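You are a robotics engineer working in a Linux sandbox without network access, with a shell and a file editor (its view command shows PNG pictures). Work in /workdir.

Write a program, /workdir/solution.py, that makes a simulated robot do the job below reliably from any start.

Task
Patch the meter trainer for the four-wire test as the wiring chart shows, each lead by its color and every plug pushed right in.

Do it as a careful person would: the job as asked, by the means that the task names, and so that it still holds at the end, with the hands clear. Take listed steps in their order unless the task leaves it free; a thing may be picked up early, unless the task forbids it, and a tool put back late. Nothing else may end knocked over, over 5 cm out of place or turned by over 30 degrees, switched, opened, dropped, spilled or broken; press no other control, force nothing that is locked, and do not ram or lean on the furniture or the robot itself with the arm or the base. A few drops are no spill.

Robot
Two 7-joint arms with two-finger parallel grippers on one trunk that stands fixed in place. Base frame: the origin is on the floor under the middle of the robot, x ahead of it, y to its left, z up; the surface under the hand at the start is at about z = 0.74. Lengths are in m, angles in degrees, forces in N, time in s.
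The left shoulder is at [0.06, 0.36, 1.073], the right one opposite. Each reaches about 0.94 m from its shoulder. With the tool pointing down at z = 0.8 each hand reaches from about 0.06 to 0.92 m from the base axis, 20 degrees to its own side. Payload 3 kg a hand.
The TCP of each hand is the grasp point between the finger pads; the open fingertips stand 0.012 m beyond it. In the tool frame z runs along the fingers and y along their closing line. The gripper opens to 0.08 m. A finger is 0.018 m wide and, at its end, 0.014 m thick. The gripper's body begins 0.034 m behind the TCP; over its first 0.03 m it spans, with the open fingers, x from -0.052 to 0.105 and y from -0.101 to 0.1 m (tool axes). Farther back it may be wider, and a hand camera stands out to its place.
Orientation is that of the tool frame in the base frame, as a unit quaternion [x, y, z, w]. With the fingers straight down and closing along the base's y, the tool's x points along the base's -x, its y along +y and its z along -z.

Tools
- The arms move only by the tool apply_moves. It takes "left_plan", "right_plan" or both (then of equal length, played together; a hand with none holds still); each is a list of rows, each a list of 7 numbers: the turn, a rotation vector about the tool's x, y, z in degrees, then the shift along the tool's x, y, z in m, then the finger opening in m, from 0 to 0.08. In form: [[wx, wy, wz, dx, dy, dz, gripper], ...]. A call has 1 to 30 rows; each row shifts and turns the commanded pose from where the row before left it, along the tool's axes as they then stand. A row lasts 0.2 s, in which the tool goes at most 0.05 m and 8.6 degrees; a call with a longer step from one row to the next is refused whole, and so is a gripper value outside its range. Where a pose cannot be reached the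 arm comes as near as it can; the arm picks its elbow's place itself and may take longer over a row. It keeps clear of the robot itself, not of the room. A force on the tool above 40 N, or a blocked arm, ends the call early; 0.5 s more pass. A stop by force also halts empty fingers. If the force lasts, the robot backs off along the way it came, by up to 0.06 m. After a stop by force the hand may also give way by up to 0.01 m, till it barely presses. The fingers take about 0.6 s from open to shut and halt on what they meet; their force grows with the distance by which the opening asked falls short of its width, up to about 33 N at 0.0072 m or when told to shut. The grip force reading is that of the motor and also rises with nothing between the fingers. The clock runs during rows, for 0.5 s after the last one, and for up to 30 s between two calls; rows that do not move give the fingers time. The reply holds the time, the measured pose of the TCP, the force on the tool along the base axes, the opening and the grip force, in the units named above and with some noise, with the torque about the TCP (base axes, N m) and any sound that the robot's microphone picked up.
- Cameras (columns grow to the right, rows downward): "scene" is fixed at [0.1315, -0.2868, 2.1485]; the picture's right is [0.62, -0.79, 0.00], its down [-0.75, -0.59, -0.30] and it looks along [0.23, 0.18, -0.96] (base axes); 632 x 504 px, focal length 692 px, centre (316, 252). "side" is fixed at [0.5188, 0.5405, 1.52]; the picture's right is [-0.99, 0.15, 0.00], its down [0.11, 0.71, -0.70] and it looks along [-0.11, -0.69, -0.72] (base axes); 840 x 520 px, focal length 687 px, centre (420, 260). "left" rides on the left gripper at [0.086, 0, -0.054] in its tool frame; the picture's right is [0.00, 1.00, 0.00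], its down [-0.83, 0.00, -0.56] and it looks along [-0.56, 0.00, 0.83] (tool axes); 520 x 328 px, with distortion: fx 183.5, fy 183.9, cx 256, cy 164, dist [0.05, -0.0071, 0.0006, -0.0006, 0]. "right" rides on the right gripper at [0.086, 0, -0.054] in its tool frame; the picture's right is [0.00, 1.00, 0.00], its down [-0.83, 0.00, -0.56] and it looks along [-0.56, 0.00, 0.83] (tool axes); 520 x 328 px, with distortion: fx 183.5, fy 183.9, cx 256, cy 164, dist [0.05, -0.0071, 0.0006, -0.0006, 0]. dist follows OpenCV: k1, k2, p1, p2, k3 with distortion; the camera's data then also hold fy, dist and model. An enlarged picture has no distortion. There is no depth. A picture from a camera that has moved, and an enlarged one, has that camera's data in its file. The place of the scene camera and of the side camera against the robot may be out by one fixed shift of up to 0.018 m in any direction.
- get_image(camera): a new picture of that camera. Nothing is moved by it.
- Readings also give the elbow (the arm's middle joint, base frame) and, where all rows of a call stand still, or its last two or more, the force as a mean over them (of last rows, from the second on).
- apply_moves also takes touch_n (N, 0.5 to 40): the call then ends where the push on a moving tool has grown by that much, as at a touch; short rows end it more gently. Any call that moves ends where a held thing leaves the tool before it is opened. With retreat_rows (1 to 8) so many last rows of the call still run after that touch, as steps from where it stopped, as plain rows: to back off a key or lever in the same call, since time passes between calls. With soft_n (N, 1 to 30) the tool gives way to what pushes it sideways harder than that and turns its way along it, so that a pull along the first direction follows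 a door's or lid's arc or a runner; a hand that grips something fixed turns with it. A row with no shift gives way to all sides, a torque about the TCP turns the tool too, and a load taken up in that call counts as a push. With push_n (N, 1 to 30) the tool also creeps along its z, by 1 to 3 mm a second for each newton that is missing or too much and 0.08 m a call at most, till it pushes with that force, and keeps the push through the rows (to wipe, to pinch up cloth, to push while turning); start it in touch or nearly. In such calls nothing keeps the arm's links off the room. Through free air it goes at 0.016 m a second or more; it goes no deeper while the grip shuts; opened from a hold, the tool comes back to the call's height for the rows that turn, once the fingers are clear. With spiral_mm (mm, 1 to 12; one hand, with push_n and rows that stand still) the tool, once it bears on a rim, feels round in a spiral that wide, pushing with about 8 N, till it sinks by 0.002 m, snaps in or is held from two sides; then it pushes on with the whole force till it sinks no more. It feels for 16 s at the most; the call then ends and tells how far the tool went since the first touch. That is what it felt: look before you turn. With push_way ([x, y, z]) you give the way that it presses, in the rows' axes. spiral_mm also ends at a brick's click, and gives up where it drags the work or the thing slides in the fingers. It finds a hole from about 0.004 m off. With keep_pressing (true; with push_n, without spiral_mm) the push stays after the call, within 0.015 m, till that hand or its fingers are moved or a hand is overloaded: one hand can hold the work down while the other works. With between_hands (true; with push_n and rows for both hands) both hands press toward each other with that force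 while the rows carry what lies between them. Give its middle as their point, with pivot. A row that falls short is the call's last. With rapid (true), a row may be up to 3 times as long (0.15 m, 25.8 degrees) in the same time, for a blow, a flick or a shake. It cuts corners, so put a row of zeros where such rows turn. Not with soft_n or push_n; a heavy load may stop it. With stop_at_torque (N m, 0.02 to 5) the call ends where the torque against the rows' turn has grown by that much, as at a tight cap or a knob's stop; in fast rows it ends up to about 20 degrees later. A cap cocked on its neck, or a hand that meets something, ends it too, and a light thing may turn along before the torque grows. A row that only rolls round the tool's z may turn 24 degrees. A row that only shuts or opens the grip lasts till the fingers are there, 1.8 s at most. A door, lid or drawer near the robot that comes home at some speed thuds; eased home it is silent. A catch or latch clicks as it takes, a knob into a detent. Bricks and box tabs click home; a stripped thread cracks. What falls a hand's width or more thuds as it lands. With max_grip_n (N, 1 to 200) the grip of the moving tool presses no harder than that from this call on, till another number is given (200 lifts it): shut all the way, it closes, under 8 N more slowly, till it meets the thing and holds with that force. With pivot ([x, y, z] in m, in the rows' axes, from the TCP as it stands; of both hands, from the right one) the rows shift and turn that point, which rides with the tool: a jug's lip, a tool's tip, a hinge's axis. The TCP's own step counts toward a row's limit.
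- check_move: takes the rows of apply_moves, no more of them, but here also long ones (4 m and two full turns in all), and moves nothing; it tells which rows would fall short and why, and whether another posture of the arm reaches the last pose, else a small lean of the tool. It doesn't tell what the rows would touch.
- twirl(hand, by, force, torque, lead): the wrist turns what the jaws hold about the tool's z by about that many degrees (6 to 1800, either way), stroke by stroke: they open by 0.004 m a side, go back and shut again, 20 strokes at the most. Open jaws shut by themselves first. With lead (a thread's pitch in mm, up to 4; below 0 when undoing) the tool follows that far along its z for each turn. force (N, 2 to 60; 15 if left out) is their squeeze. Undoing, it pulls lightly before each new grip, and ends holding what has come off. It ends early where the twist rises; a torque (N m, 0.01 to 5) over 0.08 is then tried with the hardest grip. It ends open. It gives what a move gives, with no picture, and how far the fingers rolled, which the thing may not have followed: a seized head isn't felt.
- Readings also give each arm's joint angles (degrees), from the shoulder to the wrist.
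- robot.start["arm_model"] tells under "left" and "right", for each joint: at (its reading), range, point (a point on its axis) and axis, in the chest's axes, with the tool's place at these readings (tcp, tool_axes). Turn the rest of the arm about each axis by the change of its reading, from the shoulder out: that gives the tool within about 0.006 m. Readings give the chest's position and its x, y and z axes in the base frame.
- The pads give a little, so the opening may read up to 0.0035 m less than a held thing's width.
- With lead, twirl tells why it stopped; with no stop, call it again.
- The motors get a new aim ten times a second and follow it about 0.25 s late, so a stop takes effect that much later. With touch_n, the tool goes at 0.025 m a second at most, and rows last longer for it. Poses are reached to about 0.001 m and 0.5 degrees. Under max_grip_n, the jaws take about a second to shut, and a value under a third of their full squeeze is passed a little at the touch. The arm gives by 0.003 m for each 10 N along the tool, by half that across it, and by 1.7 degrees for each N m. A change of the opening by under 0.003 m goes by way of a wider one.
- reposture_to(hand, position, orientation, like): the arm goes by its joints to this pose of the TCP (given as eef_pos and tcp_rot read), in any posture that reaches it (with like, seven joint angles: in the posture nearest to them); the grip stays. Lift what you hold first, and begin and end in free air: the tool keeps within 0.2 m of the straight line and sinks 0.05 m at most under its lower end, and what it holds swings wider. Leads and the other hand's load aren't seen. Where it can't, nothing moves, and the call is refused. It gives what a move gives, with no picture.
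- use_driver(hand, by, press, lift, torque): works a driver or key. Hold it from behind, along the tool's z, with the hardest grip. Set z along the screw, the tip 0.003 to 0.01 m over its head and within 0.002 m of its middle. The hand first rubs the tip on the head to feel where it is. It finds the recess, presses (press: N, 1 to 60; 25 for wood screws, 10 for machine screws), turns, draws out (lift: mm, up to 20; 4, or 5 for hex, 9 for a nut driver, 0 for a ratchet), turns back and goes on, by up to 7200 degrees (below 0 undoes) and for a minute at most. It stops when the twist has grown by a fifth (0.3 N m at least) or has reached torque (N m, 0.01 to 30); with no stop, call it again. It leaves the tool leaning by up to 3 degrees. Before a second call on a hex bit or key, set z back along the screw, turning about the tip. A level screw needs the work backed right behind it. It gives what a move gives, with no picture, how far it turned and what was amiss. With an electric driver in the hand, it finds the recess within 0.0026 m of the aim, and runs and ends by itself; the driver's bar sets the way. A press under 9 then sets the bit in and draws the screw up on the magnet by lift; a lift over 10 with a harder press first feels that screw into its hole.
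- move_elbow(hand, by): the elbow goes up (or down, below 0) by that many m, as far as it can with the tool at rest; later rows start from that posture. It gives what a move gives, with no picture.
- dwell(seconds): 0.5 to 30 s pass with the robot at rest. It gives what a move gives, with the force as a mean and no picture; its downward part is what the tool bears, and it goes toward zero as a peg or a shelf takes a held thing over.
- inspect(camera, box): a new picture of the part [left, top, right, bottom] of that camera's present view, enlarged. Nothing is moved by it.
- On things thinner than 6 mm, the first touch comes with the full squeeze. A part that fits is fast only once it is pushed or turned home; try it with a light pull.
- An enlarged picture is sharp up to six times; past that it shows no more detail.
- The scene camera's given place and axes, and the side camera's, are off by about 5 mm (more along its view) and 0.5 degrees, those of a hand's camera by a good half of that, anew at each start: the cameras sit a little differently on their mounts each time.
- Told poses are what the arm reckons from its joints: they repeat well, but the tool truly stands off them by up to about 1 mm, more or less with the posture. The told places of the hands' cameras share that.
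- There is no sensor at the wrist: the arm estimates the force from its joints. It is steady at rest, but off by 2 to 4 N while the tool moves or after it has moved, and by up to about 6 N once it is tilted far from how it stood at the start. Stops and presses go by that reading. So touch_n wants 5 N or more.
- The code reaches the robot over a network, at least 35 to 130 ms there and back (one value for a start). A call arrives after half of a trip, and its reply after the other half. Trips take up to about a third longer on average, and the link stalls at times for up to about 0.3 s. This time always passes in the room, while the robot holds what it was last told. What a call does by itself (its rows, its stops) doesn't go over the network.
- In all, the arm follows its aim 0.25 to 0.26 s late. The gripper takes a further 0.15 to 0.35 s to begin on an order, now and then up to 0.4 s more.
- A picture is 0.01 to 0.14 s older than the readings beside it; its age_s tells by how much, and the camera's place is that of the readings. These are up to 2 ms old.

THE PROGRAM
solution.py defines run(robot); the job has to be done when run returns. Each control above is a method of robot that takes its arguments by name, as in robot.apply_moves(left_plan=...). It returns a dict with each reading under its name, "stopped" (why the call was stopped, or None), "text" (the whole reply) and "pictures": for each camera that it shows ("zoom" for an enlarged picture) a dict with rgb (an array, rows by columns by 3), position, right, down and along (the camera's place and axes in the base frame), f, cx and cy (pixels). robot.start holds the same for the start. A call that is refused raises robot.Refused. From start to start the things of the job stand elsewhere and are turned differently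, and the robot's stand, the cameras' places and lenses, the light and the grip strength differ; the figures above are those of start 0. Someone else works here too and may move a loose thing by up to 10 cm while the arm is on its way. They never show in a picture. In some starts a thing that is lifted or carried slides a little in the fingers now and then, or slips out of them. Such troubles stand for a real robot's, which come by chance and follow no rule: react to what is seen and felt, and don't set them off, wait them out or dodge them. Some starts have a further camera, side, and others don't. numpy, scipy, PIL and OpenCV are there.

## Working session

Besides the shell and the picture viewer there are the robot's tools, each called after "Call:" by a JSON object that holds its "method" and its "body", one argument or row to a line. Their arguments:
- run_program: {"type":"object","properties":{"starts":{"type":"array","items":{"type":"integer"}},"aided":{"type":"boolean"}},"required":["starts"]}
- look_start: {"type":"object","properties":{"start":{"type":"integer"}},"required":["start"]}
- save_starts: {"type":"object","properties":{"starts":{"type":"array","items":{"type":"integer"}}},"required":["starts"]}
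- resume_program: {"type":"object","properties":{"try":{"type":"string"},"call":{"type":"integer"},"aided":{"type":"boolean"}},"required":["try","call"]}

Start 0 reads:
time: 0.0
left_eef_pos: [0.4066, 0.0557, 1.0529]
left_tcp_rot: [0.0, 1.0, 0.0, 0.0]
left_contact_force: [0.0, 0.0, 0.0]
left_ft_torque: [0.0, 0.0, 0.0]
left_width: 0.08
left_grip_force: 0.1
left_joint angles: [33.6, -13.7, 7.4, 136.5, 2.1, 57.0, 39.7]
left_elbow: [0.0579, 0.3482, 1.3989]
right_eef_pos: [0.535, -0.4102, 1.0524]
right_tcp_rot: [0.0, 1.0, 0.0, 0.0]
right_contact_force: [0.0, 0.0, 0.0]
right_ft_torque: [0.0, 0.0, 0.0]
right_width: 0.08
right_grip_force: 0.0
right_joint angles: [-6.4, -10.7, 0.3, 133.6, 0.1, 57.1, -6.1]
right_elbow: [0.0821, -0.3619, 1.3989]
chest position: [-0.0001, -0.0001, 1.073]
chest axes: [[1.0, 0.0, 0.0], [0.0, 1.0, 0.0], [0.0, 0.0, 1.0]]
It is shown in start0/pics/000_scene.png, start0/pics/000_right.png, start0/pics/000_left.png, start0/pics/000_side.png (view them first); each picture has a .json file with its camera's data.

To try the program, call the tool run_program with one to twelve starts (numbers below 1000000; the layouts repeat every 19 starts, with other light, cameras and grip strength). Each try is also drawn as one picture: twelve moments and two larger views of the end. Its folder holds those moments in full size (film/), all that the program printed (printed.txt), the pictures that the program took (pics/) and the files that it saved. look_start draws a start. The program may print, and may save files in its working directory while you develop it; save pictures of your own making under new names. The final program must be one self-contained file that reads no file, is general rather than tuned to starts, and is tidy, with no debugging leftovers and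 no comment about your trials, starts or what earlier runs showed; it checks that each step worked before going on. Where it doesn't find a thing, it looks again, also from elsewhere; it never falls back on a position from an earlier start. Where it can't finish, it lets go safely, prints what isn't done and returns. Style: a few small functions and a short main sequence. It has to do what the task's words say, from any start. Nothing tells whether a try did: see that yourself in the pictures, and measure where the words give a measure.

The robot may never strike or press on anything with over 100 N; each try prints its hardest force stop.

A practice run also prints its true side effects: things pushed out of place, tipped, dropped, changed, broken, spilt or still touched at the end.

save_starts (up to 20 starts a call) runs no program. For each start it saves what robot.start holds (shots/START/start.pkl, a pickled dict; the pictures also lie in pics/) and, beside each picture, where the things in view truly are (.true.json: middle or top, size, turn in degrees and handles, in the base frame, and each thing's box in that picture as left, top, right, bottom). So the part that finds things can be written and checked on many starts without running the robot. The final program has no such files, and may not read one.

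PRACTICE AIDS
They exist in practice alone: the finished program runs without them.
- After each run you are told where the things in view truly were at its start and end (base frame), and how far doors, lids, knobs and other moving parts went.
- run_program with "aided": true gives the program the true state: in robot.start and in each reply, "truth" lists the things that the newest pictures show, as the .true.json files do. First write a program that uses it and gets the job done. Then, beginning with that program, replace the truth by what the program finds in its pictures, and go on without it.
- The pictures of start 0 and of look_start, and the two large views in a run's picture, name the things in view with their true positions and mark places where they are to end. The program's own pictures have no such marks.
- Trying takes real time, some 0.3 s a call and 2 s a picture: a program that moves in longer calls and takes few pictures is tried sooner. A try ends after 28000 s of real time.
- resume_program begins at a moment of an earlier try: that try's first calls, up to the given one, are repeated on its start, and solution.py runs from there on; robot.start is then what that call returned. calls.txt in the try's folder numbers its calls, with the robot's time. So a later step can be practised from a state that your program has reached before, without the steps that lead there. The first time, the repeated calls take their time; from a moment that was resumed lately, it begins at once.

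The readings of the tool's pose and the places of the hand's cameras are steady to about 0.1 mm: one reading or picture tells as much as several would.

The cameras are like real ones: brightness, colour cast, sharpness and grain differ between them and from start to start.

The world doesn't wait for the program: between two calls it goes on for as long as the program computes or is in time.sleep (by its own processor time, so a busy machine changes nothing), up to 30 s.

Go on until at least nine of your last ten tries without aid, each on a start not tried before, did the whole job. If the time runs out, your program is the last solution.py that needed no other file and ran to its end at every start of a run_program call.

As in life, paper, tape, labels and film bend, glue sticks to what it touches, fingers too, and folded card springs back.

```bash
cd /workdir; ls -laR . | head -50; cat start0/pics/*.json; nproc; free -g; python3 -c "import cv2, numpy, scipy; print(cv2.__version__, numpy.__version__, scipy.__version__)"; python3 --version; pip list 2>/dev/null
```

```text
.:
total 16
drwxr-xr-x  4 agent agent 4096 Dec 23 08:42 .
drwxr-xr-x 22 root  root  4096 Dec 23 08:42 ..
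drwxr-xr-x  2 agent agent 4096 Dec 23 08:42 pics
drwxr-xr-x  3 agent agent 4096 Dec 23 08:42 start0

./pics:
total 8
drwxr-xr-x 2 agent agent 4096 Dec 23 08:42 .
drwxr-xr-x 4 agent agent 4096 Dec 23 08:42 ..

./start0:
total 12
drwxr-xr-x 3 agent agent 4096 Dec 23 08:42 .
drwxr-xr-x 4 agent agent 4096 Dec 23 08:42 ..
drwxr-xr-x 2 agent agent 4096 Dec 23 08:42 pics

./start0/pics:
total 1716
drwxr-xr-x 2 agent agent   4096 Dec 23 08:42 .
drwxr-xr-x 3 agent agent   4096 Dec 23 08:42 ..
-rw-r--r-- 1 agent agent    273 Jan  1  1970 000_left.json
-rw-r--r-- 1 agent agent 232811 Jan  1  1970 000_left.png
-rw-r--r-- 1 agent agent    271 Jan  1  1970 000_right.json
-rw-r--r-- 1 agent agent 237762 Jan  1  1970 000_right.png
-rw-r--r-- 1 agent agent    199 Jan  1  1970 000_scene.json
-rw-r--r-- 1 agent agent 557784 Jan  1  1970 000_scene.png
-rw-r--r-- 1 agent agent    196 Jan  1  1970 000_side.json
-rw-r--r-- 1 agent agent 693608 Jan  1  1970 000_side.png
{"position": [0.3211, 0.0554, 1.1077], "right": [-0.0013, 1.0, -0.0005], "down": [0.8267, 0.0014, 0.5626], "along": [0.5626, 0.0003, -0.8267], "f": 183.5, "cx": 256.0, "cy": 164.0, "fy": 183.9, "dist": [0.05, -0.0071, 0.0006, -0.0006, 0], "model": "radial", "age_s": 0.087}{"position": [0.45, -0.4115, 1.1058], "right": [-0.0008, 1.0, -0.0007], "down": [0.827, 0.0011, 0.5622], "along": [0.5622, -0.0002, -0.827], "f": 183.5, "cx": 256.0, "cy": 164.0, "fy": 183.9, "dist": [0.05, -0.0071, 0.0006, -0.0006, 0], "model": "radial", "age_s": 0.091}{"position": [0.1315, -0.2868, 2.1485], "right": [0.6161, -0.7877, 0.0], "down": [-0.7525, -0.5885, -0.2957], "along": [0.2329, 0.1822, -0.9553], "f": 692.4, "cx": 316.0, "cy": 252.0, "age_s": 0.091}{"position": [0.5188, 0.5405, 1.52], "right": [-0.9882, 0.1533, 0.0], "down": [0.1101, 0.7102, -0.6954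], "along": [-0.1066, -0.6872, -0.7187], "f": 687.3, "cx": 420.0, "cy": 260.0, "age_s": 0.094}2
               total        used        free      shared  buff/cache   available
Mem:               3           0           3           0           0           3
Swap:              0           0           0
4.12.0 2.3.5 1.16.1
Python 3.13.15
```

View /workdir/start0/pics/000_scene.png

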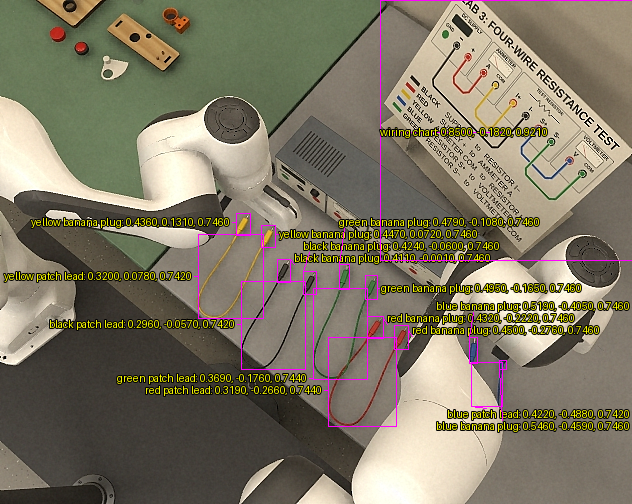

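View /workdir/start0/pics/000_right.png

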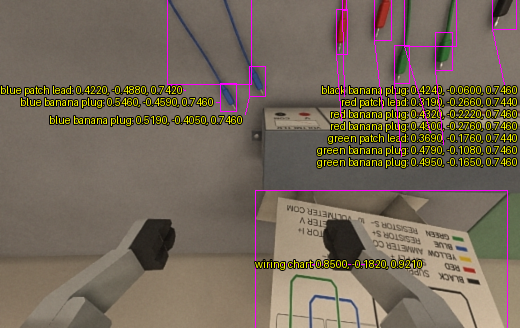

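View /workdir/start0/pics/000_left.png

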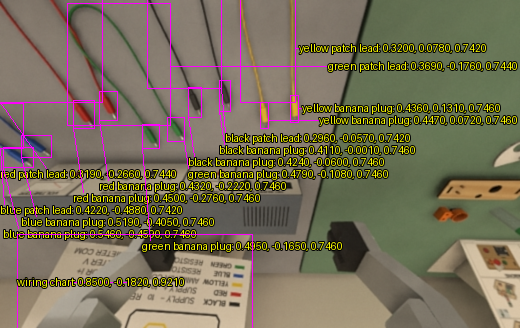

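View /workdir/start0/pics/000_side.png

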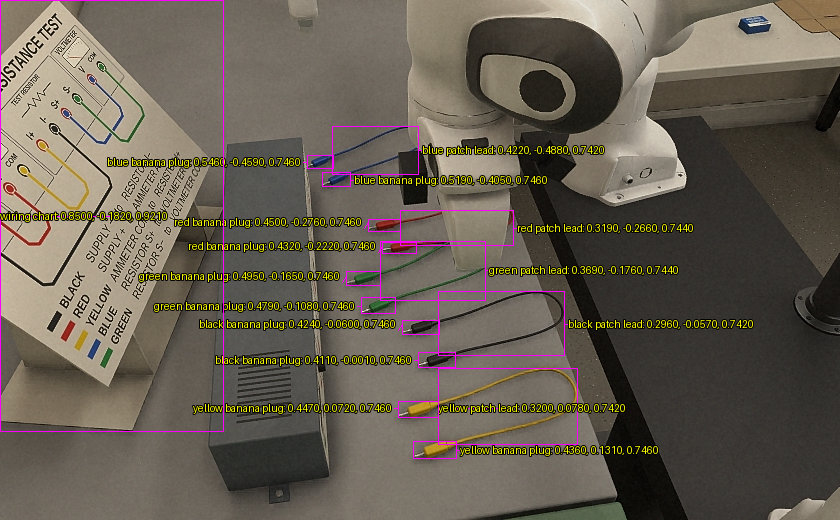

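Call:
{"method": "save_starts", "body": {
  "starts": [0,1,2,3,4,5,6,7,8,9,10,11,12,13,14,15,16,17,18]
}}

```text
shots/0: start.pkl, pics/000_scene.true.json, pics/000_right.true.json, pics/000_left.true.json, pics/000_side.true.json
shots/1: start.pkl, pics/000_scene.true.json, pics/000_right.true.json, pics/000_left.true.json, pics/000_side.true.json
shots/2: start.pkl, pics/000_scene.true.json, pics/000_right.true.json, pics/000_left.true.json, pics/000_side.true.json
shots/3: start.pkl, pics/000_scene.true.json, pics/000_right.true.json, pics/000_left.true.json, pics/000_side.true.json
shots/4: start.pkl, pics/000_scene.true.json, pics/000_right.true.json, pics/000_left.true.json, pics/000_side.true.json
shots/5: start.pkl, pics/000_scene.true.json, pics/000_right.true.json, pics/000_left.true.json, pics/000_side.true.json
shots/6: start.pkl, pics/000_scene.true.json, pics/000_right.true.json, pics/000_left.true.json, pics/000_side.true.json
shots/7: start.pkl, pics/000_scene.true.json, pics/000_right.true.json, pics/000_left.true.json, pics/000_side.true.json
shots/8: start.pkl, pics/000_scene.true.json, pics/000_right.true.json, pics/000_left.true.json, pics/000_side.true.json
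shots/9: start.pkl, pics/000_scene.true.json, pics/000_right.true.json, pics/000_left.true.json, pics/000_side.true.json
shots/10: start.pkl, pics/000_scene.true.json, pics/000_right.true.json, pics/000_left.true.json, pics/000_side.true.json
shots/11: start.pkl, pics/000_scene.true.json, pics/000_right.true.json, pics/000_left.true.json, pics/000_side.true.json
shots/12: start.pkl, pics/000_scene.true.json, pics/000_right.true.json, pics/000_left.true.json, pics/000_side.true.json
shots/13: start.pkl, pics/000_scene.true.json, pics/000_right.true.json, pics/000_left.true.json, pics/000_side.true.json
shots/14: start.pkl, pics/000_scene.true.json, pics/000_right.true.json, pics/000_left.true.json, pics/000_side.true.json
shots/15: start.pkl, pics/000_scene.true.json, pics/000_right.true.json, pics/000_left.true.json, pics/000_side.true.json
shots/16: start.pkl, pics/000_scene.true.json, pics/000_right.true.json, pics/000_left.true.json, pics/000_side.true.json
shots/17: start.pkl, pics/000_scene.true.json, pics/000_right.true.json, pics/000_left.true.json, pics/000_side.true.json
shots/18: start.pkl, pics/000_scene.true.json, pics/000_right.true.json, pics/000_left.true.json, pics/000_side.true.json
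```

```bash
cd /workdir; ls shots/0 shots/0/pics; cat shots/0/pics/000_scene.true.json; echo; python3 -c "
import pickle, numpy as np
s=pickle.load(open('shots/0/start.pkl','rb'))
for k,v in s.items():
    if k=='pictures':
        for c,p in v.items(): print(c,{a:(b.shape if hasattr(b,'shape') and a=='rgb' else b) for a,b in p.items()})
    else: print(k,repr(v))
"
```

```text
shots/0:
pics
start.pkl

shots/0/pics:
000_left.json
000_left.png
000_left.true.json
000_right.json
000_right.png
000_right.true.json
000_scene.json
000_scene.png
000_scene.true.json
000_side.json
000_side.png
000_side.true.json
{"time_s": 0.0, "things": [{"name": "black patch lead", "centre": [0.296, -0.057, 0.742], "corners": [[0.218, -0.05, 0.742], [0.228, -0.096, 0.742], [0.399, -0.065, 0.746], [0.387, -0.006, 0.746]], "top_z": 0.746, "box": [241, 281, 305, 369]}, {"name": "black banana plug", "centre": [0.411, -0.001, 0.746], "size": [0.012, 0.012, 0.054], "yaw": -78.0, "tilt": 90, "foot_top_z": [0.74, 0.752], "box": [277, 259, 290, 282]}, {"name": "black banana plug", "centre": [0.424, -0.06, 0.746], "size": [0.012, 0.012, 0.054], "yaw": -78.0, "tilt": 90, "foot_top_z": [0.74, 0.752], "box": [303, 271, 316, 294]}, {"name": "red patch lead", "centre": [0.319, -0.266, 0.744], "corners": [[0.243, -0.254, 0.746], [0.252, -0.304, 0.742], [0.425, -0.28, 0.746], [0.408, -0.224, 0.746]], "top_z": 0.748, "box": [328, 337, 396, 426]}, {"name": "red banana plug", "centre": [0.432, -0.222, 0.746], "size": [0.012, 0.012, 0.054], "yaw": -86.0, "tilt": 90, "foot_top_z": [0.74, 0.752], "box": [367, 316, 383, 338]}, {"name": "red banana plug", "centre": [0.45, -0.276, 0.746], "size": [0.012, 0.012, 0.054], "yaw": -81.0, "tilt": 90, "foot_top_z": [0.74, 0.752], "box": [394, 325, 408, 349]}, {"name": "yellow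 patch lead", "centre": [0.32, 0.078, 0.742], "corners": [[0.242, 0.087, 0.742], [0.251, 0.04, 0.742], [0.423, 0.067, 0.746], [0.411, 0.126, 0.746]], "top_z": 0.746, "box": [198, 234, 263, 318]}, {"name": "yellow banana plug", "centre": [0.436, 0.131, 0.746], "size": [0.012, 0.012, 0.054], "yaw": -79.0, "tilt": 90, "foot_top_z": [0.74, 0.752], "box": [236, 213, 250, 235]}, {"name": "yellow banana plug", "centre": [0.447, 0.072, 0.746], "size": [0.012, 0.012, 0.054], "yaw": -79.0, "tilt": 90, "foot_top_z": [0.74, 0.752], "box": [261, 225, 275, 247]}, {"name": "blue patch lead", "centre": [0.422, -0.488, 0.742], "corners": [[0.344, -0.5, 0.742], [0.365, -0.543, 0.742], [0.524, -0.47, 0.746], [0.497, -0.416, 0.746]], "top_z": 0.746, "box": [471, 362, 502, 406]}, {"name": "blue banana plug", "centre": [0.519, -0.405, 0.746], "size": [0.012, 0.012, 0.054], "yaw": -63.0, "tilt": 90, "foot_top_z": [0.74, 0.752], "box": [469, 337, 477, 363]}, {"name": "blue banana plug", "centre": [0.546, -0.459, 0.746], "size": [0.012, 0.012, 0.054], "yaw": -63.0, "tilt": 90, "foot_top_z": [0.74, 0.752], "box": [499, 360, 506, 369]}, {"name": "green patch lead", "centre": [0.369, -0.176, 0.744], "corners": [[0.292, -0.178, 0.742], [0.309, -0.226, 0.743], [0.471, -0.171, 0.746], [0.455, -0.116, 0.746]], "top_z": 0.747, "box": [313, 288, 367, 379]}, {"name": "green banana plug", "centre": [0.479, -0.108, 0.746], "size": [0.012, 0.012, 0.054], "yaw": -70.0, "tilt": 90, "foot_top_z": [0.74, 0.752], "box": [339, 264, 349, 289]}, {"name": "green banana plug", "centre": [0.495, -0.165, 0.746], "size": [0.012, 0.012, 0.054], "yaw": -77.0, "tilt": 90, "foot_top_z": [0.74, 0.752], "box": [365, 275, 377, 299]}, {"name": "wiring chart", "centre": [0.85, -0.182, 0.921], "size": [0.42, 0.193, 0.361], "yaw":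 -103.0, "tilt": 0, "foot_top_z": [0.74, 1.101], "box": [380, 0, 632, 260]}]}
stopped None
text 'time: 0.0\nleft_eef_pos: [0.4066, 0.0557, 1.0529]\nleft_tcp_rot: [0.0, 1.0, 0.0, 0.0]\nleft_contact_force: [0.0, 0.0, 0.0]\nleft_ft_torque: [0.0, 0.0, 0.0]\nleft_width: 0.08\nleft_grip_force: 0.1\nleft_joint angles: [33.6, -13.7, 7.4, 136.5, 2.1, 57.0, 39.7]\nleft_elbow: [0.0579, 0.3482, 1.3989]\nright_eef_pos: [0.535, -0.4102, 1.0524]\nright_tcp_rot: [0.0, 1.0, 0.0, 0.0]\nright_contact_force: [0.0, 0.0, 0.0]\nright_ft_torque: [0.0, 0.0, 0.0]\nright_width: 0.08\nright_grip_force: 0.0\nright_joint angles: [-6.4, -10.7, 0.3, 133.6, 0.1, 57.1, -6.1]\nright_elbow: [0.0821, -0.3619, 1.3989]\nchest position: [-0.0001, -0.0001, 1.073]\nchest axes: [[1.0, 0.0, 0.0], [0.0, 1.0, 0.0], [0.0, 0.0, 1.0]]'
time 0.0
left_eef_pos [0.4066, 0.0557, 1.0529]
left_tcp_rot [0.0, 1.0, 0.0, 0.0]
left_contact_force [0.0, 0.0, 0.0]
left_ft_torque [0.0, 0.0, 0.0]
left_width 0.08
left_grip_force 0.1
left_joint angles [33.6, -13.7, 7.4, 136.5, 2.1, 57.0, 39.7]
left_elbow [0.0579, 0.3482, 1.3989]
right_eef_pos [0.535, -0.4102, 1.0524]
right_tcp_rot [0.0, 1.0, 0.0, 0.0]
right_contact_force [0.0, 0.0, 0.0]
right_ft_torque [0.0, 0.0, 0.0]
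right_width 0.08
right_grip_force 0.0
right_joint angles [-6.4, -10.7, 0.3, 133.6, 0.1, 57.1, -6.1]
right_elbow [0.0821, -0.3619, 1.3989]
chest position [-0.0001, -0.0001, 1.073]
chest axes [[1.0, 0.0, 0.0], [0.0, 1.0, 0.0], [0.0, 0.0, 1.0]]
scene {'position': array([ 0.1315, -0.2868,  2.1485]), 'right': array([ 0.6161, -0.7877,  0.    ]), 'down': array([-0.7525, -0.5885, -0.2957]), 'along': array([ 0.2329,  0.1822, -0.9553]), 'f': 692.4, 'cx': 316.0, 'cy': 252.0, 'age_s': 0.091, 'rgb': (504, 632, 3)}
right {'position': array([ 0.45  , -0.4115,  1.1058]), 'right': array([-8.e-04,  1.e+00, -7.e-04]), 'down': array([0.827 , 0.0011, 0.5622]), 'along': array([ 5.622e-01, -2.000e-04, -8.270e-01]), 'f': 183.5, 'cx': 256.0, 'cy': 164.0, 'fy': 183.9, 'dist': array([ 0.05  , -0.0071,  0.0006, -0.0006,  0.    ]), 'model': 'radial', 'age_s': 0.091, 'rgb': (328, 520, 3)}
left {'position': array([0.3211, 0.0554, 1.1077]), 'right': array([-1.3e-03,  1.0e+00, -5.0e-04]), 'down': array([0.8267, 0.0014, 0.5626]), 'along': array([ 5.626e-01,  3.000e-04, -8.267e-01]), 'f': 183.5, 'cx': 256.0, 'cy': 164.0, 'fy': 183.9, 'dist': array([ 0.05  , -0.0071,  0.0006, -0.0006,  0.    ]), 'model': 'radial', 'age_s': 0.087, 'rgb': (328, 520, 3)}
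side {'position': array([0.5188, 0.5405, 1.52  ]), 'right': array([-0.9882,  0.1533,  0.    ]), 'down': array([ 0.1101,  0.7102, -0.6954]), 'along': array([-0.1066, -0.6872, -0.7187]), 'f': 687.3, 'cx': 420.0, 'cy': 260.0, 'age_s': 0.094, 'rgb': (520, 840, 3)}
arm_model {'left': {'at': [33.62, -13.66, 7.36, 136.49, 2.07, 57.04, 39.66], 'range': [[-164.0, 164.0], [-99.0, 99.0], [-164.0, 164.0], [6.0, 174.0], [-164.0, 164.0], [-33.0, 179.0], [-209.0, 119.0]], 'point': [[0.06, 0.36, 0.0], [0.06, 0.36, 0.0], [-0.0021, 0.4013, 0.3071], [0.0582, 0.3485, 0.3264], [0.339, 0.1119, 0.1869], [0.339, 0.1119, 0.1869], [0.4068, 0.0557, 0.0799]], 'axis': [[0.0, 0.0, -1.0], [0.5537, 0.8327, 0.0], [0.1967, -0.1307, -0.9717], [0.6528, 0.7569, 0.0303], [-0.6463, 0.5356, 0.5435], [0.6381, 0.77, -0.0001], [-0.0004, 0.0004, 1.0]], 'slides': [False, False, False, False, False, False, False], 'tcp': [0.4068, 0.0557, -0.0201], 'tool_axes': [[-1.0, -0.0003, -0.0004], [-0.0003, 1.0, -0.0004], [0.0004, -0.0004, -1.0]]}, 'right': {'at': [-6.36, -10.69, 0.32, 133.63, 0.06, 57.06, -6.08], 'range': [[-164.0, 164.0], [-99.0, 99.0], [-164.0, 164.0], [6.0, 174.0], [-164.0, 164.0], [-33.0, 179.0], [-209.0, 119.0]], 'point': [[0.06, -0.36, 0.0], [0.06, -0.36, 0.0], [0.0017, -0.3535, 0.3105], [0.0824, -0.362, 0.3258], [0.4474, -0.4008, 0.1863], [0.4474, -0.4008, 0.1863], [0.5349, -0.4102, 0.0793]], 'axis': [[0.0, 0.0, 1.0], [0.1108, 0.9938, 0.0], [-0.1844, 0.0206, 0.9826], [0.1053, 0.9944, -0.001], [0.8345, -0.0889, -0.5437], [0.1059, 0.9944, -0.0001], [0.0, -0.0001, -1.0]], 'slides': [False, False, False, False, False, False, False], 'tcp': [0.5349, -0.4102, -0.0207], 'tool_axes': [[-1.0, 0.0, 0.0], [0.0, 1.0, -0.0001], [0.0, -0.0001, -1.0]]}}
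```

```bash
cd /workdir; mkdir -p tmp; python3 -c "
import pickle, numpy as np, cv2
ims=[]
for i in range(19):
    s=pickle.load(open(f'shots/{i}/start.pkl','rb'))
    p=s['pictures']
    print(i,list(p), [p[c]['rgb'].shape for c in p], p['scene']['position'], p['scene']['f'], p['left']['f'], s['left_eef_pos'], s['right_eef_pos'], s['chest position'])
    im=cv2.resize(p['scene']['rgb'][:,:,::-1],(632,504)).copy()
    cv2.putText(im,str(i),(5,25),0,1,(0,255,255),2)
    ims.append(im)
ims.append(ims[0]*0)
for k in range(0,18,6):
    cv2.imwrite(f'tmp/m{k}.png',np.vstack([np.hstack(ims[k+1:k+4]),np.hstack(ims[k+4:k+7])]))
"
```

```text
0 ['scene', 'right', 'left', 'side'] [(504, 632, 3), (328, 520, 3), (328, 520, 3), (520, 840, 3)] [ 0.1315 -0.2868  2.1485] 692.4 183.5 [0.4066, 0.0557, 1.0529] [0.535, -0.4102, 1.0524] [-0.0001, -0.0001, 1.073]
1 ['scene', 'right', 'left', 'side'] [(504, 632, 3), (328, 520, 3), (328, 520, 3), (520, 840, 3)] [0.2394 0.0842 1.7644] 465.0 183.5 [0.6252, 0.1907, 1.0375] [0.55, -0.2954, 1.0713] [0.0, 0.0002, 1.073]
2 ['scene', 'right', 'left', 'side'] [(504, 632, 3), (328, 520, 3), (328, 520, 3), (520, 840, 3)] [0.2743 0.66   1.1375] 614.7 183.5 [0.3314, 0.0517, 1.1178] [0.4718, -0.3975, 1.0451] [0.0001, -0.0001, 1.0731]
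3 ['scene', 'right', 'left', 'side'] [(504, 632, 3), (328, 520, 3), (328, 520, 3), (520, 840, 3)] [ 0.0555 -0.1629  2.0504] 692.4 183.5 [0.5624, 0.16, 1.0625] [0.6039, -0.3407, 1.1222] [0.0002, -0.0001, 1.0731]
4 ['scene', 'right', 'left', 'side'] [(504, 632, 3), (328, 520, 3), (328, 520, 3), (520, 840, 3)] [0.3394 0.7089 1.1292] 575.0 183.5 [0.601, 0.19, 1.1051] [0.4512, -0.2691, 1.0675] [-0.0001, 0.0002, 1.073]
5 ['scene', 'right', 'left', 'side'] [(504, 632, 3), (328, 520, 3), (328, 520, 3), (520, 840, 3)] [0.2469 0.5839 1.2777] 580.1 183.5 [0.5755, 0.1148, 1.1379] [0.5738, -0.3908, 1.109] [-0.0001, -0.0, 1.0728]
6 ['scene', 'right', 'left', 'side'] [(504, 632, 3), (328, 520, 3), (328, 520, 3), (520, 840, 3)] [ 0.2516 -0.1018  1.777 ] 557.7 183.5 [0.6347, 0.0978, 1.1272] [0.5575, -0.416, 1.1129] [0.0, 0.0001, 1.073]
7 ['scene', 'right', 'left', 'side'] [(504, 632, 3), (328, 520, 3), (328, 520, 3), (520, 840, 3)] [0.2944 0.7572 1.17  ] 598.7 183.5 [0.5361, 0.2956, 1.0735] [0.5852, -0.2839, 1.1315] [-0.0001, -0.0001, 1.073]
8 ['scene', 'right', 'left', 'side'] [(504, 632, 3), (328, 520, 3), (328, 520, 3), (520, 840, 3)] [ 0.4757 -0.04    1.8227] 561.8 183.5 [0.6212, 0.2777, 1.0837] [0.5037, -0.2175, 1.0813] [0.0002, -0.0, 1.073]
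9 ['scene', 'right', 'left', 'side'] [(504, 632, 3), (328, 520, 3), (328, 520, 3), (520, 840, 3)] [0.2995 0.779  1.2184] 601.9 183.5 [0.5101, 0.1958, 1.0325] [0.6541, -0.1943, 1.1082] [-0.0, 0.0, 1.0729]
10 ['scene', 'right', 'left', 'side'] [(504, 632, 3), (328, 520, 3), (328, 520, 3), (520, 840, 3)] [0.4977 0.0598 1.7915] 463.8 183.5 [0.4789, 0.0781, 1.0358] [0.4583, -0.2896, 1.068] [0.0001, 0.0001, 1.0732]
11 ['scene', 'right', 'left', 'side'] [(504, 632, 3), (328, 520, 3), (328, 520, 3), (520, 840, 3)] [0.1279 0.4652 1.493 ] 692.4 183.5 [0.5307, 0.2356, 1.1072] [0.6572, -0.2318, 1.1372] [-0.0, 0.0, 1.073]
12 ['scene', 'right', 'left', 'side'] [(504, 632, 3), (328, 520, 3), (328, 520, 3), (520, 840, 3)] [ 0.2053 -0.217   1.777 ] 546.3 183.5 [0.5363, 0.1428, 1.1241] [0.4995, -0.4018, 1.0616] [-0.0001, 0.0002, 1.0731]
13 ['scene', 'right', 'left', 'side'] [(504, 632, 3), (328, 520, 3), (328, 520, 3), (520, 840, 3)] [ 0.3794 -0.1924  1.782 ] 511.7 183.5 [0.5474, 0.0335, 1.1019] [0.4754, -0.3924, 1.0337] [-0.0, 0.0001, 1.0731]
14 ['scene', 'right', 'left', 'side'] [(504, 632, 3), (328, 520, 3), (328, 520, 3), (520, 840, 3)] [ 0.4905 -0.1185  1.7749] 433.5 183.5 [0.5772, 0.1604, 1.1023] [0.577, -0.2789, 1.139] [0.0001, 0.0003, 1.0731]
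15 ['scene', 'right', 'left', 'side'] [(504, 632, 3), (328, 520, 3), (328, 520, 3), (520, 840, 3)] [ 0.3372 -0.0158  1.7692] 451.3 183.5 [0.5908, 0.2288, 1.1253] [0.4603, -0.2743, 1.0339] [-0.0001, 0.0002, 1.073]
16 ['scene', 'right', 'left', 'side'] [(504, 632, 3), (328, 520, 3), (328, 520, 3), (520, 840, 3)] [0.23   0.6576 1.2568] 632.5 183.5 [0.5348, 0.102, 1.0331] [0.5963, -0.3432, 1.0574] [-0.0001, 0.0001, 1.0729]
17 ['scene', 'right', 'left', 'side'] [(504, 632, 3), (328, 520, 3), (328, 520, 3), (520, 840, 3)] [0.2093 0.1794 1.7396] 458.3 183.5 [0.6586, 0.2291, 1.0935] [0.5764, -0.2341, 1.1327] [0.0, 0.0001, 1.073]
18 ['scene', 'right', 'left', 'side'] [(504, 632, 3), (328, 520, 3), (328, 520, 3), (520, 840, 3)] [0.0212 0.6598 1.0735] 658.3 183.5 [0.5421, 0.2521, 1.1152] [0.4682, -0.2132, 1.136] [-0.0001, 0.0, 1.073]
```

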